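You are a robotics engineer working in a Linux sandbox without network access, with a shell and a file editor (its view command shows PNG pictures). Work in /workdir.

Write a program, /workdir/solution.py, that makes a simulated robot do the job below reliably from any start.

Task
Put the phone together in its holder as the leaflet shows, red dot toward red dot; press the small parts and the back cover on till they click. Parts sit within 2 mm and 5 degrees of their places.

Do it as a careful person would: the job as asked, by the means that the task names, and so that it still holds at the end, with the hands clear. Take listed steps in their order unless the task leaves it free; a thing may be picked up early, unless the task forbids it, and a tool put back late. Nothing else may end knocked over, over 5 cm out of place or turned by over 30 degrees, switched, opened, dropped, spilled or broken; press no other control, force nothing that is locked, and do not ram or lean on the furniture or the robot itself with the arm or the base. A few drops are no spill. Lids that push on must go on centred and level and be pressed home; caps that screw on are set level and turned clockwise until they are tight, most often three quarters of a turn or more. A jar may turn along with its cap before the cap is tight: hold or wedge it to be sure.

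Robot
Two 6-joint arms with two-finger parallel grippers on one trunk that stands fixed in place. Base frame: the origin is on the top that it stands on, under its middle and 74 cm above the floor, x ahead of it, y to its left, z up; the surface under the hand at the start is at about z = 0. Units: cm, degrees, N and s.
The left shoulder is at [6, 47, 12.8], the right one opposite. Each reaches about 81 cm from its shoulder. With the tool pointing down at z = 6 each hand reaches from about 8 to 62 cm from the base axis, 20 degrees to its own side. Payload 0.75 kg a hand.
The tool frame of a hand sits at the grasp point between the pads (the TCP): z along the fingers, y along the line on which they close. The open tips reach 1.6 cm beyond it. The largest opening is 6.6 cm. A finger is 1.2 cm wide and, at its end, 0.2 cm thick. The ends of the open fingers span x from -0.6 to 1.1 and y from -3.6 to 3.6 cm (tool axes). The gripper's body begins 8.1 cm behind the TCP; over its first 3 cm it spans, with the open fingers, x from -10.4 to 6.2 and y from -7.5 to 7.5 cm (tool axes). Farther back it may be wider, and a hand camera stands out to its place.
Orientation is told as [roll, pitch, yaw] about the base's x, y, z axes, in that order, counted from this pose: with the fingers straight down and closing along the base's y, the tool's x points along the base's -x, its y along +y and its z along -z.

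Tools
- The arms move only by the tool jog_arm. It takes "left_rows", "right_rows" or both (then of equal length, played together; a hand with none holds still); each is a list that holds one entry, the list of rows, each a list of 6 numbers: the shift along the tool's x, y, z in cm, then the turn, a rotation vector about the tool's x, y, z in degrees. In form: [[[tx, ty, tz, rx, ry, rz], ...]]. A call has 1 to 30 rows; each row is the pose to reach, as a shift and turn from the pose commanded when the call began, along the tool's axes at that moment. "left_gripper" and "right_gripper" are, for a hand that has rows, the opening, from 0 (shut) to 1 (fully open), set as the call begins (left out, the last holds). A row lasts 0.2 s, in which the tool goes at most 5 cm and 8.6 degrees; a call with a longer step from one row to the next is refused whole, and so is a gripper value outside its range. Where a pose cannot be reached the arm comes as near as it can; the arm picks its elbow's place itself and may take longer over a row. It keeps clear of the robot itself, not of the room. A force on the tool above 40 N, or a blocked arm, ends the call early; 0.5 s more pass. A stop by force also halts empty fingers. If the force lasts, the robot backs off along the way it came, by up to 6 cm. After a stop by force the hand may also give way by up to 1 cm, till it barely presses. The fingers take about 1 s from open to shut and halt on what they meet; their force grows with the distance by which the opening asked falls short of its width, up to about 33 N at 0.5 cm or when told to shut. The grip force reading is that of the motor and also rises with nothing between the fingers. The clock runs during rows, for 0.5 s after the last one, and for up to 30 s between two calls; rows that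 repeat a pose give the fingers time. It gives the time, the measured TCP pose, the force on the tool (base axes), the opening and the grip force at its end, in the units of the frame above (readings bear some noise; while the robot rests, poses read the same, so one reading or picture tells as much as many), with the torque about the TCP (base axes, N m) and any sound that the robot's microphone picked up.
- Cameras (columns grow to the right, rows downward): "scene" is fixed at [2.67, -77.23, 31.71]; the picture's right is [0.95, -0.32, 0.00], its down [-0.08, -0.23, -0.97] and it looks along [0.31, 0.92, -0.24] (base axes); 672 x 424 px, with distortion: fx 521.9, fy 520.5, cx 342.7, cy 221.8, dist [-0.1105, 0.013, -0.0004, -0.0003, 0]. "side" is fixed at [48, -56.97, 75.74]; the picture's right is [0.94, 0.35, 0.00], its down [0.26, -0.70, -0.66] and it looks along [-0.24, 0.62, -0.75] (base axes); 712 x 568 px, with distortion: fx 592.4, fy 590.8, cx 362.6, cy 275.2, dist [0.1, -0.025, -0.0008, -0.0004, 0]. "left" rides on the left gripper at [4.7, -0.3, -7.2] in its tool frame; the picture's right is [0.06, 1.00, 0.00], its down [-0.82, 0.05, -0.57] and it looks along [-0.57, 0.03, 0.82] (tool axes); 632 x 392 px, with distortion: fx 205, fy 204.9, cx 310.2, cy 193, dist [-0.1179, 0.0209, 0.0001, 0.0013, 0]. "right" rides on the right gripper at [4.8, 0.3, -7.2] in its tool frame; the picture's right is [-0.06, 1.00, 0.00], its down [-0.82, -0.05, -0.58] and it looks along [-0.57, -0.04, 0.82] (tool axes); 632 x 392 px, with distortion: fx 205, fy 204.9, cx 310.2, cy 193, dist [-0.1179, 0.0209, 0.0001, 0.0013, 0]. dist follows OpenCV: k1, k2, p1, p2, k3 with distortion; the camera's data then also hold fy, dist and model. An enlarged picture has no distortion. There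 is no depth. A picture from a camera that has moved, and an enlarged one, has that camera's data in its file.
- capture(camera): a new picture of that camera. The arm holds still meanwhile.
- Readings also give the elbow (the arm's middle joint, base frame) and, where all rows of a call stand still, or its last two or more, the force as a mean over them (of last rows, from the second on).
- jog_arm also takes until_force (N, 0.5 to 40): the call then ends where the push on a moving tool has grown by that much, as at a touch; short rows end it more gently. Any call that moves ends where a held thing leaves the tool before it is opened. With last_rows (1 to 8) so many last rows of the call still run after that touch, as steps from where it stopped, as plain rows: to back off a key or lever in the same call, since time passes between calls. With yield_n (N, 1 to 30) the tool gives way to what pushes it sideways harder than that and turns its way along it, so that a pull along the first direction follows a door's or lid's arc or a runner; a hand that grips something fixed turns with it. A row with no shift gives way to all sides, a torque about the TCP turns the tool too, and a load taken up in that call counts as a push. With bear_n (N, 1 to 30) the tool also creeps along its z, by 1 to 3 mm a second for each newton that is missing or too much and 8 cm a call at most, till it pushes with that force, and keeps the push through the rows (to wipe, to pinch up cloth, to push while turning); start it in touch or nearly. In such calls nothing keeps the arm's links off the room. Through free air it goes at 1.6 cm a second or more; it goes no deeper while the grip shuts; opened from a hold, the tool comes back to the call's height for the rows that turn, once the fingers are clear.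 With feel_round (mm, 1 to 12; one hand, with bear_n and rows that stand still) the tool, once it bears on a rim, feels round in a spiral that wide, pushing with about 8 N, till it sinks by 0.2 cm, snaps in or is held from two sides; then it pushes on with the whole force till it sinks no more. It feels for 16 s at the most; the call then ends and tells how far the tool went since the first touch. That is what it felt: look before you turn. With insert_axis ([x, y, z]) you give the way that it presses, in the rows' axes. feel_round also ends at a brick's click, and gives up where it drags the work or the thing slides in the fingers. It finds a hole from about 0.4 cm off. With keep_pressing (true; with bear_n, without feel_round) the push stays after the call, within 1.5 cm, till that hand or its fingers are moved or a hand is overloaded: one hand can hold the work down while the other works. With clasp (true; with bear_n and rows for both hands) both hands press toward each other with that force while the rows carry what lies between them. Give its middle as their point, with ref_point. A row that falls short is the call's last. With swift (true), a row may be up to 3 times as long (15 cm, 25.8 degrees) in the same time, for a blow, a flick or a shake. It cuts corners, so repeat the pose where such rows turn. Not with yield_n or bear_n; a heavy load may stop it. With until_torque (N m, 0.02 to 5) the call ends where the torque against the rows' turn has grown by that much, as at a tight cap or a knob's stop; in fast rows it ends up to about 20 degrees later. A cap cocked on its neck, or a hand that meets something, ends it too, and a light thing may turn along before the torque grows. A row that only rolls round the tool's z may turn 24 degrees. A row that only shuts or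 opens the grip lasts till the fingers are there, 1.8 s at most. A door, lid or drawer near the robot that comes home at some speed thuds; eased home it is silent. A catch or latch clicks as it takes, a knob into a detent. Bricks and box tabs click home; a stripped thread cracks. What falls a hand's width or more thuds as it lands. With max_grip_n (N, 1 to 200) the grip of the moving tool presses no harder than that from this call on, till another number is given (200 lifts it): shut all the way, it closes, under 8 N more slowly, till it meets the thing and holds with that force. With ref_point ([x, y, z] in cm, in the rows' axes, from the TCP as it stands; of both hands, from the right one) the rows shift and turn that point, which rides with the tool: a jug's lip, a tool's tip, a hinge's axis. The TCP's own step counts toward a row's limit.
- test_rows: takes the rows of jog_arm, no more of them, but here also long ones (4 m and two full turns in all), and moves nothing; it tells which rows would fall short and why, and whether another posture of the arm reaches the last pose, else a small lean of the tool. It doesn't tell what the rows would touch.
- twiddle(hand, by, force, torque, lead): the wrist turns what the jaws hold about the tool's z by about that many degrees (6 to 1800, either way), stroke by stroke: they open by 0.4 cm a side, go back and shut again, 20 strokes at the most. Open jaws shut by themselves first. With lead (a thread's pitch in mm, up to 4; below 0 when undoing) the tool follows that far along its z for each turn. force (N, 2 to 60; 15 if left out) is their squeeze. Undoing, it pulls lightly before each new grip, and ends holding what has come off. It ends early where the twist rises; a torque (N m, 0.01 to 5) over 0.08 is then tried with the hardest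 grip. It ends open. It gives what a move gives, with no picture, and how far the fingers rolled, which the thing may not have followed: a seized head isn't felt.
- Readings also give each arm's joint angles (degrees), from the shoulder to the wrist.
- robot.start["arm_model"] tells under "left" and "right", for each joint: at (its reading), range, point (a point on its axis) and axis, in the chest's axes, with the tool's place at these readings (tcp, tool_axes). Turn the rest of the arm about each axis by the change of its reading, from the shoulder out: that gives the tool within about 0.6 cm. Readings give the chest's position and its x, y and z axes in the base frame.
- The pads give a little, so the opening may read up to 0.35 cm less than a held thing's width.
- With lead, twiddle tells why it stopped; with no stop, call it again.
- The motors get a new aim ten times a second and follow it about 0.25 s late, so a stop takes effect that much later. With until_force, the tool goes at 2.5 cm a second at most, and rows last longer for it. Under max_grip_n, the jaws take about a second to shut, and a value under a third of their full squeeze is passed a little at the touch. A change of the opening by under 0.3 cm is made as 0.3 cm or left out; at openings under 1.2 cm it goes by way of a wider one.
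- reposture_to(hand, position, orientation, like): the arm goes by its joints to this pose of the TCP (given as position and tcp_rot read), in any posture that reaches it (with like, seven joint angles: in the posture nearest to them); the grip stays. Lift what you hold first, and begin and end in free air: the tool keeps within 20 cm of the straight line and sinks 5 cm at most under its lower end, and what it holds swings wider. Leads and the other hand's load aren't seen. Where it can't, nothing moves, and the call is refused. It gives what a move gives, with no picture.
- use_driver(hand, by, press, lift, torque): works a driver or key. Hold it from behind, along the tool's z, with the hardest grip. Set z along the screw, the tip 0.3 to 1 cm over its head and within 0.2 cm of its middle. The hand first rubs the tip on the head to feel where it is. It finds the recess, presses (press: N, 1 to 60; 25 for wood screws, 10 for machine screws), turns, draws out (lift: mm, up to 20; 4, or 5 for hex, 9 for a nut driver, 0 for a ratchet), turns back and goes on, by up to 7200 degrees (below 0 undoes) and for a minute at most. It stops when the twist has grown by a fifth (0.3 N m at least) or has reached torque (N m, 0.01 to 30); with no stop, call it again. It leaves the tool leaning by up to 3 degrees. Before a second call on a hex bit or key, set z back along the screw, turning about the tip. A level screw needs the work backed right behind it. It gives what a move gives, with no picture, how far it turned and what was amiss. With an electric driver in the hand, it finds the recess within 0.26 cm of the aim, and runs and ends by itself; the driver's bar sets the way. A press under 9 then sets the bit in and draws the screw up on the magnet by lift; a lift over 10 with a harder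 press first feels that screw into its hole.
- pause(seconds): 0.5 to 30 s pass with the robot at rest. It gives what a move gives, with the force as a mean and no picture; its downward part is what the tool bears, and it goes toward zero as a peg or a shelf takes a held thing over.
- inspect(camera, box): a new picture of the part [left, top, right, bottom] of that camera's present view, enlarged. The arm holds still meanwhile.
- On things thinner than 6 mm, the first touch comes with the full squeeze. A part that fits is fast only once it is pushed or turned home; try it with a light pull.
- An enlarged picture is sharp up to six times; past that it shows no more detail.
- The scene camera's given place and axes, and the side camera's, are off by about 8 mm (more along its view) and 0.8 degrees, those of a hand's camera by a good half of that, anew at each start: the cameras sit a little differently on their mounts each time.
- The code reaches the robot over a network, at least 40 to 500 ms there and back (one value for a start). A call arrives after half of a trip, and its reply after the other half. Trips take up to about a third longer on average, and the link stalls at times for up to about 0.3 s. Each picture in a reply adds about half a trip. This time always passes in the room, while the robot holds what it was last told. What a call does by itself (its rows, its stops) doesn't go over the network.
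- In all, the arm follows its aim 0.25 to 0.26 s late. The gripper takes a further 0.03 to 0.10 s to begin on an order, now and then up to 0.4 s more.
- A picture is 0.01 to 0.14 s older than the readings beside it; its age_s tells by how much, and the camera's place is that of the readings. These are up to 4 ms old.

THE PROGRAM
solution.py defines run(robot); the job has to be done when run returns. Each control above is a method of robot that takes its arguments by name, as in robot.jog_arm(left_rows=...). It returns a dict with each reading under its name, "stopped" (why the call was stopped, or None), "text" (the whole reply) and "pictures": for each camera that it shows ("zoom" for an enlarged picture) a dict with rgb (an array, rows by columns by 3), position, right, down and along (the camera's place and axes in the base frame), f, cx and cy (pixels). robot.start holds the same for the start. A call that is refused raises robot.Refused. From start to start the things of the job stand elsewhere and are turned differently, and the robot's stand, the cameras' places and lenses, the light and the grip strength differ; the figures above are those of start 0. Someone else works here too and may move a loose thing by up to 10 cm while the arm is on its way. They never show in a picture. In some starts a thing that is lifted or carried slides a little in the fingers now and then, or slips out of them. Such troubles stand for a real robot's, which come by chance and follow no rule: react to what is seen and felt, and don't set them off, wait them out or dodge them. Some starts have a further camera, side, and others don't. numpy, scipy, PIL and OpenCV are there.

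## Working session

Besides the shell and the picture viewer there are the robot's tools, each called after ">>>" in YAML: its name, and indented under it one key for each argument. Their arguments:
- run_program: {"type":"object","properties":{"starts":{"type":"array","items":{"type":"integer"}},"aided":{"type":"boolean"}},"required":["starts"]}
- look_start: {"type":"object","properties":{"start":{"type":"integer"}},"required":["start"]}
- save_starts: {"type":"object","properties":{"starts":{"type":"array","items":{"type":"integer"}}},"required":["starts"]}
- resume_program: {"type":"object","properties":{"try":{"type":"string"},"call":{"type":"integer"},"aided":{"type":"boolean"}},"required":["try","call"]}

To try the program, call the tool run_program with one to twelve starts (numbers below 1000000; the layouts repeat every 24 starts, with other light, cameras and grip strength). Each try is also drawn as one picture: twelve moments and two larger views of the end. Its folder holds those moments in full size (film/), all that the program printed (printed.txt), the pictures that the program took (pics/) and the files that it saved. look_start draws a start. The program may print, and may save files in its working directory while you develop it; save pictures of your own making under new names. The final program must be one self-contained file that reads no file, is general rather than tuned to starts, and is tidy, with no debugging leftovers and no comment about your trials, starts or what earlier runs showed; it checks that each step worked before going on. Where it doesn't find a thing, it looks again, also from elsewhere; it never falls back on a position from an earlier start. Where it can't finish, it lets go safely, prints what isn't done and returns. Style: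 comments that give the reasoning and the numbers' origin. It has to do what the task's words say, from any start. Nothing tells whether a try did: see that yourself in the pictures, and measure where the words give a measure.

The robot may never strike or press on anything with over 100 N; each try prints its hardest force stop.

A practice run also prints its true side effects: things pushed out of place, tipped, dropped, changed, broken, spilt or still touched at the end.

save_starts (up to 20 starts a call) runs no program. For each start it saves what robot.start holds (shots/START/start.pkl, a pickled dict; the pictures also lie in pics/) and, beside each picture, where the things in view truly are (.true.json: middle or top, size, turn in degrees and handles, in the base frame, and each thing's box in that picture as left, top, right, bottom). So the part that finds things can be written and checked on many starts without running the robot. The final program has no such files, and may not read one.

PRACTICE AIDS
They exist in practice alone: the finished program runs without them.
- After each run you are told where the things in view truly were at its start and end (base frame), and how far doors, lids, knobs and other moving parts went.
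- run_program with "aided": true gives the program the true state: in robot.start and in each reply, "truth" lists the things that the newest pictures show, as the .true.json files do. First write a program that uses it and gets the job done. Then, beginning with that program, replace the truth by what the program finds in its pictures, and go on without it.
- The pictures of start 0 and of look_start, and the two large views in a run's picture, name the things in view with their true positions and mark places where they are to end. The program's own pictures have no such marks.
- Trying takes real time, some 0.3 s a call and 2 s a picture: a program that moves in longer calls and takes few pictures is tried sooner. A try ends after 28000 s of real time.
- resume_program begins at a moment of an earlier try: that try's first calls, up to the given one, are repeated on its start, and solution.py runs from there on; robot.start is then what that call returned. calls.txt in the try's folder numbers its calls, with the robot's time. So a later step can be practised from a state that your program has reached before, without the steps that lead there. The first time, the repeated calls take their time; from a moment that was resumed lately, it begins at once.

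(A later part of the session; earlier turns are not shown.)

```bash
cd /workdir/dev; cat src/f_job.py
```

```text
# ---------------------------------------------------------------- the job

TRANSIT = 6.0  # height of the fingertips on the way: well over the holder with all on it
# Where the left hand waits. Nearer than some 30 cm to the shoulder, a high hand makes the upper arm
# lean back, and its elbow would swing out toward where a wall may be.
PARK = np.array([38, 38, 18])
LONG = 5.0  # half the length from which a part in the hand hides the holder from the camera
OWN = np.eye(4)
# How far a thing may be from where it is expected (cm and degrees, in its own frame).
LYING = [0.04, 0.04, 0.001, 0.01, 0.01, 0.7]
HELD, SLID = [0.1, 0.04, 0.03, 0.5, 1.5, 1.0], [0.1, 0.1, 0.5, 6, 6, 2]
LET_GO, ASKEW = [0.1, 0.1, 0.03, 1, 1, 3], [0.4, 0.4, 0.3, 8, 8, 10]
HOME = [0.04, 0.04, 0.02, 0.3, 0.3, 1.5]
FINE = (0.12, 0.07, 0.04, 0.03)  # search widths (cm) for edges that are about where expected


class Job:
    def __init__(self, robot):
        self.link = Link(robot)
        self.arms = {side: Arm(self.link, side) for side in BOARDS}
        self.holder = Thing("holder", HOLDER)
        self.things = {"holder": self.holder}
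        for side, size in BOARDS.items():
            self.things[side] = Thing(side, board(*size))
        for step in STEPS:
            self.things[step.name] = Thing(step.name, SHAPES[step.name], self.things[step.board],
                                           pose(*step.slot, PEDESTAL), LYING)

    def on(self, site):
        return [thing for thing in self.things.values() if thing.site is site]

    def place_of(self, step):
        """Where a part comes to rest when it is laid in."""
        return self.things[step.seat].pose @ pose(*step.place) @ pose(z=step.catch)

    def lose(self, part, why):
        """From now on the part is its own site, which has to be searched for."""
        part.put(None, part.pose)
        raise Trouble(f"the {part.name} {why}")

    # ---- looking

    def survey(self, arm, site):
        """Finds a board or the holder from high above."""
        holder = site is self.holder
        size, height, side = ((15.3, 7.7), PAD, 0) if holder else (BOARDS[site.name], BOARD, arm.sign)
        for x, y in ((24, 3), (16, 0), (32, 6)) if holder else ((24, 24), (18, 17), (32, 30)):
            arm.travel(pose(x, y * arm.sign, 26 if holder else 30))
            view, old = arm.picture(), site.home
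            rough = likeliest_place(view, *size, height, side)[1]
            found = []
            for flip in range(0, 360, 90 if abs(size[0] - size[1]) < 2 else 180):
                site.put(None, rough @ pose(yaw=flip))
                loose = {site: ([1.5, 1.5, 1.5, 4, 4, 4], inv(site.pose) @ view.pose)}
                fit([view], [site], loose, (2, 1.4, 0.8, 0.5))
                share = fit([view], self.on(site), loose, (0.7, 0.5, 0.3))
                # The holder's ends differ by the red dot alone.
                dot = view.colours(view.project(apply(site.local, [[[8.7, 0, 0.87]]])))[0, 0] @ RED
                found.append((dot if holder else share, max(share, site.share), site.local))
            _, share, seen = max(found, key=lambda candidate: candidate[0])
            site.put(None, old)
            if share > 0.5:
                if old is None or not holder:
                    # What tilts the site in the picture is the hand's own error.
                    hand = pose(*arm.pose[:3, 3])
                    upright = twist([0, 0, 0, *np.degrees(np.cross(seen[:3, 2], [0, 0, 1]))])
                    level = hand @ upright @ inv(hand) @ seen
                    site.home = pose(*level[:2, 3], 0, yaw_of(level))
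                    arm.errors.pop(site.name, None)
                site.local = seen
                arm.correct([view], site)
                return
        raise Trouble(f"the {site.name} {'was' if holder else 'board was'} not found")

    def locate(self, arm, site):
        """Measures the hand's pose from the whole picture, after a long move."""
        view, found = arm.picture().without(self.on(arm)), []
        loose = {site: ([1, 1, 0.5, 1.5, 1.5, 1.5], inv(site.home) @ arm.pose)}
        for x, y, coarse in ((0, 0, 0), (0, 0, 1), (1, 0, 0), (-1, 0, 0), (0, 1, 0), (0, -1, 0)):
            site.local = pose(x, y) @ site.home
            if coarse:
                fit([view], [site], loose, (3, 2.5, 2, 1.4, 1))
            share = fit([view], self.on(site), loose, (1, 0.7, 0.5, 0.35, 0.2, 0.1))
            # A part that is missing must not hide that the site itself fits.
            found.append((max(share, 0.7 * site.share), site.local))
            if share > 0.75:
                break
        share, seen = max(found, key=lambda candidate: candidate[0])
        site.local = seen if share > 0.45 else site.home
        arm.correct([view], site)
        return view if share > 0.45 else None

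    def look(self, arm, site, at, doubt=0.3, unsure=()):
        """Measures the hand's pose finely from a thing and what is round it; these may have moved too.

        What the hand holds is measured as well. Things whose place is unsure are left out.
        """
        view = arm.picture(at.corners(max(1.2, 3.5 - at.shape.half.max())))
        for part in self.on(arm):
            self.check_hold(arm, part, view)
        rest, things = view.without([*self.on(arm), *unsure]), [t for t in self.on(site) if t not in unsure]
        loose = {site: (doubt * np.array([1, 1, 0.7, 1.5, 1.5, 2]), inv(site.home) @ arm.pose)}
        fit([rest], things, loose, doubt * np.array([1.5, 1, 0.6]))
        loose.update({thing: (thing.play, OWN) for thing in things if thing.play})
        if fit([rest], things, loose, FINE) < 0.3:
            site.local = site.home
            # A long part in the hand can hide the site; the error that was rehearsed then stands.
            if not any(part.shape.half.max() > LONG for part in self.on(arm)):
                raise Trouble(f"the {arm.side} hand lost sight of the {site.name}")
        arm.correct([view], site)
        return view

    def measure(self, view, thing, play, far_play=None):
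        """Measures a thing's pose in a view whose own pose is known; returns how well it fits.

        far_play is tried too, from several sides, and taken where it fits clearly better.
        """
        others = [other for other in self.on(thing.site) if other is not thing]
        best = fit([view], [thing], {thing: (play, OWN)}, FINE, others), thing.local
        bar = best[0] + 0.08
        for seed in (np.zeros(3), *np.eye(3), *-np.eye(3)) if far_play else ():
            if bar > 0.95:
                break
            thing.local = thing.home @ pose(*seed * far_play[:3])
            share = fit([view], [thing], {thing: (far_play, OWN)}, (0.5, 0.35, 0.2, *FINE), others)
            if share > bar:
                best, bar = (share, thing.local), share + 0.02
        thing.share, thing.local = best
        return thing.share

    def check_hold(self, arm, part, view):
        """Measures a part in the fingers, where it may have slid or from which it may be gone."""
        if arm.reading("opening") < 0.4:
            self.lose(part, "slipped out of the fingers")
        if self.measure(view, part, HELD, SLID) < 0.4:
            raise Trouble(f"the {part.name} is not seen well in the fingers")
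        # The camera looks at it aslant, so a slide down would pass for a shift sideways.
        shift, turn = np.linalg.norm(untwist(inv(part.home) @ part.local).reshape(2, 3), axis=1)
        if shift > 0.08 or turn > 2:
            self.measure(view, part, SLID)
            part.home = part.local

    def search(self, arm, part):
        """Looks for a part round the place where it was last, and makes it a site there."""
        last = part.home
        known = [thing.pose[:3, 3] for thing in self.things.values()
                 if thing.base and np.abs(thing.shape.half / part.shape.half - 1).max() < 0.3]
        self.clear(arm)
        arm.open()
        for y in last[1, 3] + np.array([0, 12, -12]) * arm.sign:
            # The leaflet stands some 15 cm behind the holder; the camera sees wide to both sides.
            x = np.clip(last[0, 3], 15, self.holder.home[0, 3] + 6)
            outward = [x, y] - arm.chain.shoulder[:2]
            outward *= max(0, 30 / np.linalg.norm(outward) - 1)
            lookout = pose(*outward + [x, y], 15, -90 * arm.sign)
            arm.recall(self.holder, lookout)
            arm.travel(lookout)
            for x in last[0, 3] + np.array([0, 13, -13]):
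                wide = arm.picture(rectangle(pose(x, y), *[8 + part.shape.half.max() / 2] * 2))
                for rough in likely_poses(wide, part.shape, (x, y), 7.5, 3):
                    part.put(None, rough)
                    if all(np.linalg.norm((place - rough[:3, 3])[:2]) > 1.2 for place in known):
                        if self.recognise(arm, part, yaw_of(last)):
                            return
        part.put(None, last)
        raise Trouble(f"the {part.name} was not found")

    def recognise(self, arm, part, yaw):
        """Tries a part's rough pose on a close picture. Of turns that fit alike, the nearest to yaw wins."""
        view, rough, found = arm.picture(part.corners(1.5)), part.home, []
        for flip in range(0, 360, 90 if np.ptp(part.shape.half) < 0.1 else 180):
            part.put(None, rough @ pose(yaw=flip))
            level = [0.5, 0.5, 0.8, 1, 1, 10]
            fit([view], [part], {part: (level, OWN)}, (0.5, 0.35, 0.2))
            share = self.measure(view, part, level, [0.5, 0.5, 0.8, 12, 12, 10])
            found.append((share - abs(wrap(yaw_of(part.local) - yaw)) / 1500, share, part.local))
        _, share, seen = max(found, key=lambda candidate: candidate[0])
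        if share > 0.7:
            part.put(None, seen)
            arm.errors.pop(part.name, None)
            arm.correct([view], part)
        return share > 0.7

    # ---- moving

    def rise(self, arm):
        if arm.pose[2, 3] < TRANSIT - 1:
            arm.travel(pose(z=TRANSIT - arm.pose[2, 3]) @ arm.pose, 1.5)

    def park(self, arm):
        self.rise(arm)
        arm.travel(pose(*PARK * [1, arm.sign, 1]), 4)

    def clear(self, arm):
        """Takes the other arm out of this one's way, and this one up."""
        for other in self.arms.values():
            if other is not arm and np.linalg.norm(other.pose[:3, 3] - PARK * [1, other.sign, 1]) > 5:
                self.park(other)
        self.rise(arm)

    def approach(self, arm, site, goal, opening=None):
        """Brings the hand over goal at the height for transit."""
        self.clear(arm)
        over = pose(z=TRANSIT - goal[2, 3]) @ goal
        arm.recall(site, over)
        arm.travel(over, opening=opening)
        arm.aim(arm.command)

    def arrive(self, arm, site, goal, opening=None):
        """Approaches goal, given in the site's frame, and returns a view of the site from there."""
        for again in (False, True):
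            if again:
                self.clear(arm)
                self.survey(arm, site)
            self.approach(arm, site, site.pose @ goal, opening)
            view = self.locate(arm, site)
            if view:
                return view
            if site.name in SHAPES:
                break
        raise Trouble(f"the {arm.side} hand does not see the {site.name}")

    def hand_on(self, arm, step, spot, turned, beside=0.0):
        """The hand's pose in a part's frame, leaning as far as the reach to its seat calls for.

        The lowest corner of leaning fingers is what touches, so that comes to the spot, or beside
        it by this much toward the low side.
        """
        seat, error = self.place_of(step), (arm.shift, arm.turn)
        arm.recall(self.holder, seat)
        upright = min((pose(*spot, 90 * turned + flip) for flip in (0, 180)),
                      key=lambda T: abs(arm.wound(seat @ T)))
        lean = arm.lean_for(pose(z=1) @ seat @ upright, [0, 1, 0], EASY_STRETCH)
        arm.shift, arm.turn = error
        low = -np.sign(lean[2, 0]) * min(1, tilt_of(lean) / 5)
        hand = upright @ pose(low * beside) @ lean @ pose(-0.5 * low)
        return pose(z=spot[2] - lowest(hand)) @ hand

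    def rehearse(self, arm, step, grip):
        """Measures the arm's error at the place of a part that will hide the holder."""
        goal = pose(z=1.1 - lowest(grip)) @ self.place_of(step) @ grip
        self.arrive(arm, self.holder, inv(self.holder.pose) @ goal, FULL_OPENING)
        arm.travel(goal, 1.0)
        self.look(arm, self.holder, self.holder)

    def pick(self, arm, step, turned):
        """Takes a part by its sides, from its pedestal or from wherever it was found."""
        part = self.things[step.name]
        site, stray = part.site, part.base is None
        # The grip has to outlast a slide of some 0.6 cm, and a long part has more leverage. The
        # fingertips stay over the board, since rubbing on that shakes parts off their pedestals;
        # the last part is alone there.
        depth = max(step.rim - max(0.75, 0.25 + part.shape.half.max() / 5),
                    BOARD - PEDESTAL + (0.2 if step is STEPS[-1] else 0.3))
        if stray:  # it lies on something; for a thin one the fingertips go down till they meet that
            depth = FOOT + (0.08 if step.rim > 0.2 else -0.2)
        grip, width = self.hand_on(arm, step, (0, 0, depth), turned, 0.15), 2 * part.shape.half[1 - turned]
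        if part.shape.half.max() > LONG and not stray:
            self.rehearse(arm, step, grip)

        def hand_at(height):
            """The grip, drawn back till the fingertips are this high over the part's rim."""
            return part.pose @ pose(z=step.rim - depth + height) @ grip

        view = self.arrive(arm, site, inv(site.pose) @ hand_at(0), min(FULL_OPENING, width + 1.0))
        if not stray and self.measure(view, part, LYING, [0.6, 0.6, 0.001, 0.01, 0.01, 8]) < 0.5:
            self.lose(part, "is not in its place on the board")
        part.home = part.local
        arm.travel(hand_at(1.3), 1.5)
        self.look(arm, site, part)
        arm.settle(hand_at(0.5), 0.1, 0.15)
        self.look(arm, site, part, 0.12)
        if part.share < 0.5:
            self.lose(part, "is not where it was")
        if stray:
            arm.settle(hand_at(0.15), 0.1, 0.08)
        if FULL_OPENING - width < 0.5:
            arm.settle(hand_at(0.15), 0.04, 0.06, lane=0.1)
            self.look(arm, site, part, 0.08)
            arm.settle(hand_at(-0.2), 0.1, 0.08, lane=0.06)
        for height in np.arange(step.rim - depth - 0.2, 0.25, -0.45):
            arm.settle(pose(z=height) @ part.pose @ grip, 0.12, 0.15)
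        arm.settle(part.pose @ grip, 0.1, 0.06, lane=0.12 if stray else None)
        # A hard squeeze would roll a narrow part over.
        arm.shut(15 if width > 5 else 7)
        # The pads give, so the opening reads up to 0.35 cm short.
        if not -0.45 < arm.reading("opening") - width < 0.15:
            self.lose(part, "was not caught by the fingers")
        if not stray:
            part.play = [0.15, 0.15, 0.01, 0.5, 0.5, 2]
        self.look(arm, site, part, 0.1)
        part.put(arm, inv(arm.pose) @ part.pose)
        arm.travel(pose(z=2.5) @ arm.pose, 0.7)
        self.check_hold(arm, part, arm.picture(part.corners(0.5)))

    def place(self, arm, step):
        """Lets a part go just over its place: the pockets leave no room for the fingers."""
        part, holder = self.things[step.name], self.holder
        half, width = part.shape.half.max(), arm.reading("opening")
        opening = min(width + 1.5, FULL_OPENING)

        def hand_at(height):
            """The hand for the part over its place, this much higher than where it is let go."""
            place = self.place_of(step)
            # A part that has tipped in the fingers is levelled as far as the arm's reach allows.
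            lean = arm.lean_for(pose(z=1) @ place @ inv(part.local), [0, 1, 0], FULL_STRETCH)
            hand = inv(part.local) @ lean
            hand = pose(*-(hand @ part.local)[:3, 3]) @ hand
            sag = apply(hand @ part.local, rectangle(OWN, *part.shape.half))[:, 2].min()
            lift = max(0.1 - sag, step.ledge + 0.13 - lowest(place @ hand, opening))
            return pose(z=height + lift) @ place @ hand

        if half > LONG:
            self.approach(arm, holder, hand_at(0))
            arm.recall(holder, hand_at(0))
        else:
            self.arrive(arm, holder, inv(holder.pose) @ hand_at(0))
        self.check_hold(arm, part, arm.picture(part.corners(1.0)))
        arm.travel(hand_at(1.2), 1.0)
        self.look(arm, holder, part)
        arm.settle(hand_at(0.3), 0.1, 0.15)
        self.look(arm, holder, part, 0.12)
        # The pockets and sockets leave 0.35 to 0.5 mm a side.
        turn = min(0.7, np.degrees(0.02 / half))
        for _ in range(4):
            arm.settle(hand_at(0), 0.025, 0.07, turn, lane=0.05)
            self.look(arm, holder, part, 0.05)
            miss = np.abs(arm.miss(hand_at(0)))
            if np.hypot(*miss[:2]) < 0.032 and miss[2] < 0.15 and miss[5] < 1.3 * turn:
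                break
        start = arm.pose
        arm.open(opening)
        part.put(self.things[step.seat], pose(*step.place) @ pose(z=step.catch), LET_GO)
        if width > 5.9:
            # The open fingers clear the frame and the cover by only 1 mm, so they creep up past them.
            top = self.place_of(step)[2, 3] + step.rim
            arm.settle(pose(z=top + 0.1 - lowest(start, opening)) @ start, 0.1, 0.08, lane=0.07)
        arm.travel(pose(z=1.5) @ start, 0.7)
        arm.open()

    def offsets(self, arm, step):
        """Looks at a part that was laid in; returns how far its corners are off their places."""
        part, corners = self.things[step.name], rectangle(OWN, *self.things[step.name].shape.half)
        view = self.look(arm, self.holder, part, unsure=[part])
        if self.measure(view, part, LET_GO, ASKEW) < 0.55:
            self.lose(part, "is not seen in its place")
        return apply(inv(part.home) @ part.local, corners) - corners

    def touch(self, arm, part, hand):
        """Brings the shut fingertips to just over a part that is laid in; hand counts in its frame."""
        if np.linalg.norm((arm.pose - part.pose @ hand)[:2, 3]) > 1.0:
            arm.travel(pose(z=1.3) @ part.pose @ hand, 1.5)
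            self.look(arm, self.holder, part, unsure=[part])
        arm.shut()
        arm.settle(pose(z=0.5) @ part.pose @ hand, 0.1, 0.15)
        arm.settle(pose(z=0.12) @ part.pose @ hand, 0.07, 0.08, lane=0.1)

    def press_strip(self):
        """One hand holds the main board down by its shield while the other presses the strip home.

        The strip's catch bears on the main board, which only lies in the frame and would tip: 5 N
        at the far plug, 7.6 cm before the board's edge, need 12 N at the shield, 3.1 cm behind it.
        """
        back = inv(self.things["frame"].pose)
        pressing, holding = sorted(self.arms.values(), key=lambda arm: apply(back, arm.chain.shoulder)[0])
        for arm, name, spot in ((holding, "shield", pose(1.1, 0.5, 0.093, 180)),
                                (pressing, "connector strip", pose(-1.7, 0, 0.025))):
            # With their tips 8 cm apart, the grippers clear each other when both lean back by 38
            # degrees. The corner on the camera's side is then what touches.
            part, hand = self.things[name], spot @ twist([0, 0, 0, 0, -38, 0]) @ pose(0.5)
            over = pose(z=4) @ part.pose @ pose(-2 * spot[0, 0]) @ hand
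            arm.recall(self.holder, over)
            arm.travel(over, 2.0, FULL_OPENING)
            arm.aim(arm.command)
            if not self.locate(arm, self.holder):
                raise Trouble(f"the {arm.side} hand does not see the holder")
            self.touch(arm, part, hand)
        joints = holding.joints
        holding.bear(joints, 6, 14, 24, 24)
        pressing.push()
        holding.bear(joints, 14, 6, 0)
        self.rise(holding)
        self.park(pressing)
        self.rise(holding)

    def seat(self, arm, step):
        """Checks a part that was laid in, draws it into place where it hangs, and presses it home."""
        part, pressed = self.things[step.name], False
        top = min(part.shape.top, step.rim + 0.1)
        for _ in range(7):
            if arm.pose[2, 3] > TRANSIT - 1:
                hand = self.place_of(step) @ self.hand_on(arm, step, (0, 0, top), step.turned)
                self.arrive(arm, self.holder, inv(self.holder.pose) @ hand, FULL_OPENING)
                arm.travel(pose(z=2) @ hand, 1.0)
            off = self.offsets(arm, step)
            level, high = np.hypot(*off[:, :2].T), np.abs(off[:, 2]).max()
            if self.link.clicked or not step.catch and level.max() < 0.17 and high < 0.17:
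                part.home, part.play = pose(*step.place), HOME if step.catch else LYING
                part.local = pose(*part.local[:2, 3], step.place[2], yaw_of(part.local))
                return
            if level.max() > 0.8:
                break
            # The sockets' lead-ins take up about 1 mm. After a press in vain it is centred first.
            pressed = step.catch and (level.mean() < 0.07 or level.max() < 0.2 and not pressed)
            if step.name == "connector strip":
                if not pressed:  # it rolls over if it is drawn, so it is picked up again instead
                    break
                self.press_strip()
                continue
            # It is drawn at the middle, or toward the corner that is farthest off, which also turns it.
            weights = 0.25 + 0.6 * (level - level.mean()) / (level.sum() + 1e-6) * (not pressed)
            spot = weights @ rectangle(pose(z=top), *part.shape.half)
            self.touch(arm, part, self.hand_on(arm, step, spot, step.turned))
            if pressed:
                arm.push()
            else:
                arm.drag(-self.place_of(step)[:2, :2] @ (weights @ off)[:2], 3 if step.catch else 5)
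            arm.travel(pose(z=1.7) @ arm.pose, 0.7)
            arm.open()
        self.lose(part, "does not go into its place")

    def put_back(self, arm, step):
        """Lets a part go low over the pedestal that it came from."""
        part, site = self.things[step.name], self.things[step.board]
        hand = pose(*step.slot, PEDESTAL + 0.2) @ inv(part.local)
        self.arrive(arm, site, hand)
        arm.travel(pose(z=1) @ site.pose @ hand, 1.0)
        self.locate(arm, site)
        arm.settle(site.pose @ hand, 0.08, 0.1)
        arm.open()
        part.put(None, site.pose @ pose(*step.slot, PEDESTAL))
        self.rise(arm)

    def regain(self, arm, part):
        """After a trouble: notes whether the hand still has the part, and takes the hand up."""
        for _ in range(5):  # fingers that have lost a wide part take a while to meet
            opening = arm.reading("opening")
            self.link.call("pause", seconds=2.0)
            if abs(arm.reading("opening") - opening) < 0.1:
                break
        if part.base is arm and opening < 0.4:
            part.put(None, part.pose)
        if part.base is not arm and arm.reading("gripper_force") > 3 and opening > 0.4:
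            arm.open(opening + 0.8)
        self.rise(arm)

    def install(self, step):
        """Takes one part from wherever it is into its place, and starts over from there if need be."""
        arm, part = self.arms[step.board], self.things[step.name]
        self.link.clicked, strays, held = False, 0, 0
        for attempt in range(8):
            try:
                if attempt:
                    self.regain(arm, part)
                held = (held + 1) * (part.base is arm)
                if held == 2:
                    self.put_back(arm, step)
                if part.base is None:
                    self.search(arm, part)
                    # Something may stand in the fingers' way, so every other time they go across.
                    across, strays = strays % 2 and part.shape.half.max() < 3.2, strays + 1
                    self.pick(arm, step, step.turned != across)
                elif part.base is self.things[step.board]:
                    self.pick(arm, step, step.turned)
                if part.base is arm:
                    self.place(arm, step)
                self.seat(arm, step)
                return
            except Trouble as trouble:
                print(f"Trying again, since {trouble}.")
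        raise Trouble(f"the {part.name} could not be put in")

    def prepare(self):
        """Finds each hand camera's place on its hand, then the boards and the holder."""
        for arm in self.arms.values():
            for x, y in ((28, 42), (34, 34), (36, 44)):
                arm.aim(pose(x, y * arm.sign, 22))
                if arm.calibrate():
                    break
            else:
                raise Trouble(f"the {arm.side} camera does not see its fingers")
            self.park(arm)
        for side, arm in self.arms.items():
            self.survey(arm, self.things[side])
            self.survey(arm, self.holder)
            self.park(arm)

    def finish(self):
        """Puts back what a hand still holds and takes both hands clear."""
        for arm in sorted(self.arms.values(), key=lambda arm: arm.pose[2, 3]):
            try:
                for step in STEPS:
                    if self.things[step.name].base is arm:
                        self.put_back(arm, step)
                self.park(arm)
            except Trouble as trouble:
                print(f"The {arm.side} hand is not clear, since {trouble}.")


def run(robot):
    job, to_do = Job(robot), list(STEPS)
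    try:
        job.prepare()
        while to_do:
            job.install(to_do[0])
            print(f"The {to_do.pop(0).name} is in its place.")
    except Trouble as trouble:
        print(f"Giving up, since {trouble}. Not done: {', '.join(step.name for step in to_do)}.")
    job.finish()
```

```bash
cd /workdir/dev; cat src/c_arm.py
```

```text
# ---------------------------------------------------------------- the arms

# The hand frame sits midway between the fingertips' ends, z up and y along the closing line. The
# tips reach 1.6 cm beyond the TCP and span the tool's x from -0.6 to 1.1 cm.
TIPS = DOWN @ pose(x=-0.25, z=-1.6)
FULL_OPENING = 6.6
# From shoulder to wrist the straight arm measures 60.6 cm. Fine work keeps the elbow bent by 35
# degrees, plain moves by 25.
EASY_STRETCH, FULL_STRETCH = 57.8, 59.2
STIFFNESS = np.array([4.4, 4.4, 4.4, 1.5, 1.5, 1.5])  # N m a degree, measured by pressing on the table


def finger(side, opening, length):
    """The silhouette of a fingertip as the hand camera sees it, in the hand frame.

    It runs down the outer edge on the camera's side, round the 1.0 x 0.16 cm end and up the far
    inner edge. The slopes were measured in pictures at several openings.
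    """
    corners = np.array([[-0.5 - 0.201 * length, 0.157 + 0.456 * length, length],
                        [-0.5, 0.157, 0], [-0.5, 0, 0], [0.5, 0, 0],
                        [0.5 + 0.346 * length, 0.096 * length, length]])
    return (corners + [0, opening / 2 - 0.009, 0]) * [1, side, 1]


def fingers(opening):
    edges = []
    for side in (1, -1):
        corners = finger(side, opening, 2.0)[::side]
        edges += [Edge(a, b, DARK, 0.08) for a, b in zip(corners, corners[1:])]
    return Shape(edges)


def lowest(hand, opening=0.0):
    """The height of the fingertips' lowest corner."""
    return rectangle(hand, 0.5, opening / 2)[:, 2].min()


class Chain:
    """An arm's six joints, from the model that the robot gives."""

    JOINTS = [0, 1, 3, 4, 5, 6]  # the third of the seven is fixed

    def __init__(self, model, chest):
        self.at = np.array(model["at"])[self.JOINTS]
        self.points = apply(chest, model["point"])[self.JOINTS]
        axes = np.array(model["axis"])[self.JOINTS] @ chest[:3, :3].T
        self.axes = axes / np.linalg.norm(axes, axis=1, keepdims=True)
        self.hand = chest @ frame_of(model["tcp"], model["tool_axes"]) @ TIPS
        self.shoulder, self.wrist = self.points[1], apply(inv(self.hand), self.points[4])

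    def forward(self, joints):
        """The hand's pose, and how it shifts (cm) and turns (degrees) per degree of each joint."""
        T, axes, points = np.eye(4), [], []
        for axis, point, angle in zip(self.axes, self.points, joints - self.at):
            axes.append(T[:3, :3] @ axis)
            points.append(apply(T, point))
            T = T @ pose(*point) @ twist([0, 0, 0, *axis * angle]) @ pose(*-point)
        T = T @ self.hand
        return T, np.c_[np.radians(np.cross(axes, T[:3, 3] - points)), axes].T

    def solve(self, goal, joints):
        for _ in range(30):
            T, slopes = self.forward(joints)
            miss = np.r_[goal[:3, 3] - T[:3, 3], untwist(goal @ inv(T))[3:]]
            step = np.linalg.lstsq(slopes, miss, rcond=1e-4)[0]
            joints = joints + step * min(1, 20 / (np.abs(step).max() + 1e-9))
            if np.abs(miss).max() < 1e-4:
                break
        return joints


class Trouble(Exception):
    """A step did not work out."""


class Link:
    """The robot's controls; it keeps the newest readings and whether a catch was heard to take."""

    def __init__(self, robot):
        self.robot, self.reading, self.clicked, self.calm = robot, robot.start, False, True

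    def call(self, control, **arguments):
        try:
            reply = getattr(self.robot, control)(**arguments)
        except self.robot.Refused as refusal:
            raise Trouble(f"{control} was refused: {refusal}") from None
        if "left_position" in reply:
            self.reading, self.calm = reply, control == "pause"
        # A catch snaps as it takes and pops as it comes undone.
        for sound in re.findall("snap|click|pop", str(reply.get("heard"))):
            self.clicked = sound != "pop"
        return reply

    def rest(self):
        """Waits for the wrist to stop swinging; a picture brings no readings of its own."""
        if not self.calm:
            self.call("pause", seconds=0.5)


class Arm:
    """An arm with its hand camera. Goals are true poses of the hand frame in the world.

    The readings come from the motors and are off by millimetres and degrees. Each look at known
    things measures that error (shift and turn), which then holds near that pose.
    """

    def __init__(self, link, side):
        start = link.robot.start
        self.link, self.side, self.sign = link, side, 1 if side == "left" else -1
        model = start["arm_model"][side]
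        self.chain = Chain(model, pose(*np.subtract(self.reading("position"), model["tcp"])))
        self.lens = start["pictures"][side]
        camera = frame_of(self.lens["position"], [self.lens[k] for k in ("right", "down", "along")])
        self.mount = inv(self.read) @ camera
        self.shift, self.turn, self.errors = np.zeros(3), np.eye(4), {}
        self.command, self.toggle, self.landed, self.bias = self.read, 0, False, np.zeros((2, 3))

    # ---- readings

    def reading(self, name):
        return self.link.reading[f"{self.side}_{name}"]

    @property
    def read(self):
        T = pose(*self.reading("position"))
        T[:3, :3] = Rotation.from_euler("xyz", self.reading("tcp_rot"), degrees=True).as_matrix()
        return T @ DOWN @ TIPS

    @property
    def pose(self):
        return self.to_true(self.read)

    @property
    def joints(self):
        """The joint angles, refined by the pose, which is given with more digits."""
        joints, read = np.array(self.reading("joint angles"))[Chain.JOINTS], self.read
        T, slopes = self.chain.forward(joints)
        miss = np.r_[read[:3, 3] - T[:3, 3], untwist(read @ inv(T))[3:]]
        # The readings scatter by 0.03 degrees for a joint, 0.01 cm and 0.05 degrees for the pose.
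        noise = np.diag(np.square([0.01] * 3 + [0.05] * 3)) / 0.03 ** 2
        return joints + slopes.T @ np.linalg.solve(slopes @ slopes.T + noise, miss)

    def to_true(self, read):
        return pose(*read[:3, 3] + self.shift) @ self.turn @ pose(*-read[:3, 3]) @ read

    def to_read(self, true):
        return pose(*true[:3, 3] - self.shift) @ inv(self.turn) @ pose(*-true[:3, 3]) @ true

    def correct(self, views, site):
        """Takes in that a site appears away from its home in these views: it is the hand that is off."""
        back, site.local = site.home @ inv(site.local), site.home
        read, true = self.read, back @ self.pose
        self.shift = true[:3, 3] - read[:3, 3]
        self.turn = frame_of([0, 0, 0], read[:3, :3] @ true[:3, :3].T)
        self.errors.setdefault(site.name, []).append((true, self.shift, self.turn))
        for view in views:
            view.pose = back @ view.pose

    def recall(self, site, goal):
        """Takes up the error that was measured nearest to goal; a degree of lean counts as 2 mm."""
        def distance(sample):
            return np.linalg.norm((sample[0] - goal)[:3, 2:], axis=0) @ [11, 1]

        if site.name in self.errors:
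            _, self.shift, self.turn = min(self.errors[site.name][::-1], key=distance)

    # ---- pictures

    def picture(self, points=None):
        """A picture enlarged to hold these points of the world, or the whole one."""
        self.link.rest()
        height, width = self.lens["rgb"].shape[:2]
        box = [0, 0, width, height]
        if points is not None:
            local = apply(inv(self.pose @ self.mount), points)
            flat = local[:, :2] / np.maximum(local[:, 2:], 0.5 * np.hypot(*local[:, :2].T)[:, None])
            k1, k2 = self.lens["dist"][:2]
            r2 = (flat ** 2).sum(1, keepdims=True)
            pixels = flat * (1 + k1 * r2 + k2 * r2 ** 2) * self.lens["f"]
            pixels += [self.lens["cx"], self.lens["cy"]]
            # Below the fingertips, at two thirds of the height, the camera sees only the room.
            pixels = np.clip(pixels, 0, [width, 0.66 * height])
            low, high = pixels.min(0), pixels.max(0)
            half = np.clip(max((high - low) / [width, height]), 1 / 6, 1) * np.array([width, height]) / 2
            middle = np.clip((low + high) / 2, half, [width, height] - half)
            box = [int(round(v)) for v in (*middle - half, *middle + half)]
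        reply = self.link.call("inspect", camera=self.side, box=box)
        view = View(reply["pictures"]["zoom"], self.pose @ self.mount)
        for side in (1, -1):
            # From 1.2 cm above its tip, a finger and the gripper fill the picture out to its side.
            corners = np.vstack([finger(side, self.reading("opening"), 1.2)[:-1],
                                 finger(side, self.reading("opening"), 8.0)[-1]])
            corners = np.vstack([corners, corners[[-1, 0]] + [0, 40 * side, 0]])
            outline = view.project(apply(self.pose, corners)).round().astype(np.int32)
            cv2.fillPoly(view.masked, [outline], 1)
        view.masked = cv2.dilate(view.masked, np.ones((7, 7), np.uint8))
        return view

    def calibrate(self):
        """Finds the camera's true place on the hand from the fingertips in its pictures."""
        self.open()
        tips = np.vstack([finger(side, FULL_OPENING, 1.0) for side in (1, -1)])
        seen = Thing("fingers", fingers(self.reading("opening")), None, np.eye(4))
        for close, reaches in ((False, (1.5, 1, 0.6, 0.3, 0.15)), (True, (0.2, 0.1, 0.05, 0.03, 0.03))):
            view = self.picture(apply(self.pose @ seen.local, tips) if close else None)
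            view.masked[:], view.pose = 0, self.mount
            # The mount is off by up to 1 cm along the camera's view, 0.5 cm across and 0.5 degrees.
            share = fit([view], [seen], {seen: ([1, 1, 2, 0.5, 0.5, 0.5], self.mount)}, reaches)
        self.mount = inv(seen.local) @ self.mount
        return share > 0.8

    # ---- moves

    def send(self, control, command, **arguments):
        stopped = self.link.call(control, **arguments)["stopped"]
        self.command = self.read if stopped else command
        if stopped:
            raise Trouble(f"the {self.side} arm was stopped: {stopped}")

    def play(self, commands, opening=None, **options):
        """Sends poses of the hand, as the readings count them, as rows."""
        back = inv(self.command @ inv(TIPS))
        options[f"{self.side}_rows"] = [[untwist(back @ T @ inv(TIPS)).tolist() for T in commands]]
        if opening is not None:
            options[f"{self.side}_gripper"] = float(np.clip(opening / FULL_OPENING, 0, 1))
        self.send("jog_arm", commands[-1], **options)

    def shut(self, squeeze=15):
        self.play([self.command] * 3, 0, max_grip_n=squeeze)

    def open(self, opening=FULL_OPENING):
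        """Opens the fingers and checks that they did.

        A change of under 0.3 cm may be left out; a harder squeeze first makes it a bigger one.
        """
        for again in (False, True):
            if again:
                self.shut(30)
            self.play([self.command] * 3, opening)
            if self.reading("opening") > min(opening, FULL_OPENING) - 0.15:
                return
        raise Trouble(f"the {self.side} fingers do not open")

    def aim(self, command):
        """Sends a pose outright. Unlike rows, which count from the last command, it cannot drift."""
        tcp = command @ inv(TIPS) @ DOWN
        self.send("reposture_to", command, hand=self.side, position=tcp[:3, 3].tolist(),
                  orientation=Rotation.from_matrix(tcp[:3, :3]).as_euler("xyz", True).tolist(),
                  like=self.reading("joint angles"))

    def wound(self, T):
        """The wrist's turn for a pose: its yaw, counted from the direction of the arm."""
        outward = T[:2, 3] - self.chain.shoulder[:2]
        return wrap(yaw_of(T) - np.degrees(np.arctan2(outward[1], outward[0])))

    def stretch(self, goal):
        return np.linalg.norm(apply(self.to_read(goal), self.chain.wrist) - self.chain.shoulder)

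    def lean_for(self, goal, axis, stretch):
        """The least turn about an axis of the hand frame that brings goal within reach."""
        for angle in np.arange(0, 45, 0.5):
            for lean in (twist([0, 0, 0, *np.multiply(axis, sign * angle)]) for sign in (1, -1)):
                if self.stretch(goal @ lean) < stretch:
                    return lean
        raise Trouble(f"the {self.side} arm cannot reach {goal[:3, 3].round()}")

    def glide(self, command, step, opening=None):
        """Takes the command along a straight line, step cm and 7 degrees a row at most."""
        start = self.command
        # The wrist cannot turn through 180 degrees, so the hand takes the way that avoids it.
        winding = self.wound(command) - self.wound(start)
        turn = winding + wrap(yaw_of(command) - yaw_of(start) - winding)
        run = command[:3, 3] - start[:3, 3]
        lean = untwist(inv(pose(yaw=turn) @ start) @ command)[3:]
        count = int(np.ceil(max(np.linalg.norm(run) / step, (abs(turn) + np.linalg.norm(lean)) / 7, 1)))
        rows = [pose(*start[:3, 3] + s * run, s * turn) @ pose(*-start[:3, 3]) @ start
                @ twist([0, 0, 0, *s * lean]) for s in np.arange(1, count + 1) / count]
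        # A row's turn is a rotation vector from the call's start, so a call turns under 180 degrees.
        for first in range(0, count, 24):
            self.play(rows[first:first + 24] + rows[-1:] * 2 * (first + 24 >= count), opening)

    def lead(self, joints, change):
        """The command under which the joints, from where they are, go on by change (degrees).

        The command has to carry the arm's weight and then to overcome most of the friction; inside
        the friction a joint still creeps by about 4 % of its lead each second. The values were
        measured in free air. The shoulder's grow with the reach, which is its lift per degree.
        """
        lift = self.chain.forward(joints + change)[1][2, 1]
        sag = np.array([0, 1.3 * lift, -0.47, 0, -0.05, 0])
        rub = np.array([0.26, 0.2 - 0.4 * lift, 0.25, 0.05, 0.05, 0.15])
        return joints + change + sag + rub * np.tanh(change / 0.06)

    def travel(self, goal, step=3.0, opening=None):
        """A plain move, good to a few millimetres; the hand leans where it must to get there."""
        sideways = np.cross([0, 0, 1], goal[:3, 3] - self.chain.shoulder) @ goal[:3, :3]
        goal = goal @ self.lean_for(goal, sideways / np.linalg.norm(sideways), FULL_STRETCH)
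        joints = self.joints
        guess = joints + np.eye(6)[5] * (self.wound(self.to_read(goal)) - self.wound(self.read))
        change = self.chain.solve(self.to_read(goal), guess) - joints
        self.glide(self.chain.forward(self.lead(joints, change))[0], step, opening)

    def miss(self, goal):
        """The shift and turn that the fingertips lack to goal, in the base's axes."""
        target, read = self.to_read(goal), self.read
        return np.r_[target[:3, 3] - read[:3, 3], untwist(target @ inv(read))[3:]]

    def step(self, goal, gently):
        """A short move toward goal; gently, the big joints only creep and so stop at a touch.

        Every new command lands the loose wrist anew, with a scatter of about 0.6 mm at the tips,
        but one within 1.3 mm of the last is ignored. The shoulder has friction to spare, so its
        command takes turns being 1.1 mm high and low, which it does not follow.
        """
        joints = self.joints
        change = self.chain.solve(self.to_read(goal), joints) - joints
        slopes = self.chain.forward(joints)[1][[0, 1, 5, 2]]
        if gently:
            # The wrist makes up for the miss in x, y and yaw, and the shoulder for the height.
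            miss = self.miss(goal)[[0, 1, 5, 2]]
            shoulder = np.linalg.solve(slopes[:, [1, 3, 4, 5]], miss)[0]
            change[:3] = np.clip([change[0], shoulder, change[2] / 10], -0.03, [0.03, 0.07, 0.03])
            change[1] = max(change[1], 0.6 * shoulder)
            change[3:] = np.linalg.solve(slopes[:3, 3:], miss[:3])
            if self.landed:
                self.bias[self.toggle] += 0.35 * change[3:]
        else:
            self.bias = np.zeros((2, 3))
        self.toggle, self.landed = 1 - self.toggle, gently
        aim = self.lead(joints, change)
        aim[1] += 0.22 * (self.toggle - 0.5) / slopes[3, 1]
        aim[3:] += self.bias[self.toggle]
        self.aim(self.chain.forward(aim)[0])

    def settle(self, goal, across, up, turn=1.0, lane=None):
        """Brings the fingertips to goal within across (level) and up (cm) and turn (yaw, degrees).

        It steps till the wrist happens to land well. With a lane (cm) it goes gently: within that
        of the line to goal it keeps the command and lets the shoulder creep on. Returns whether it
        got there; it gives up where something under the hand stops it.
        """
        left, best, idle, self.landed = np.inf, np.inf, 0, False
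        for _ in range(120):
            miss = self.miss(goal)
            level, fall = np.hypot(*miss[:2]), abs(miss[2])
            if abs(miss[5]) < turn and level < across and fall < up:
                return True
            idle = (idle + 1) * (miss[2] < -up and fall > best - 0.02)
            best = min(best, fall) if idle else fall
            if idle > 12:
                break
            if lane and abs(miss[5]) < turn and level < lane and up < fall < left - 0.012:
                self.link.call("pause", seconds=float(np.clip(40 * fall, 1.5, 3)))
                left, self.landed = fall, False
            else:
                self.step(goal, bool(lane))
                left = np.inf
        return False

    def bearing(self, joints, force):
        """The command under which the hand, with its joints here, bears straight down with force (N).

        A command that simply lay lower would push sideways half as hard, since the wrist is softer
        than the shoulder. So each joint gets the lead that its own share of the load calls for.
        """
        share = -np.degrees(self.chain.forward(joints)[1][2]) / 100 / STIFFNESS
        return self.chain.forward(self.lead(joints, force * share))[0]

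    def bear(self, joints, *forces):
        self.play([self.bearing(joints, force) for force in forces])

    def push(self):
        """Bears down harder and harder till something clicks, then lets off."""
        joints = self.joints
        for force in range(4, 36, 3):  # push fits take up to 30 N, and the robot stops at 40
            self.bear(joints, force, force)
            if self.link.clicked:
                break
        self.bear(joints, 0.6 * force, 0.3 * force, 0)

    def drag(self, shift, force):
        """Bears down with force (N) and draws what is under the fingertips along by shift (cm, level)."""
        joints, way, pull = self.joints, shift / np.linalg.norm(shift), np.zeros(2)
        self.bear(joints, force, force, force)
        start = self.read[:2, 3]
        for _ in range(12):
            left = start + shift - self.read[:2, 3]
            if left @ way < 0.02 or self.link.clicked:
                break
            pull += 0.6 * left + 0.08 * way
            self.play([pose(*pull) @ self.bearing(joints, force)] * 2)
        # The sideways pull goes first, or it would draw the thing on as the weight comes off.
        self.bear(self.joints, force, force, force / 2, 0)
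```

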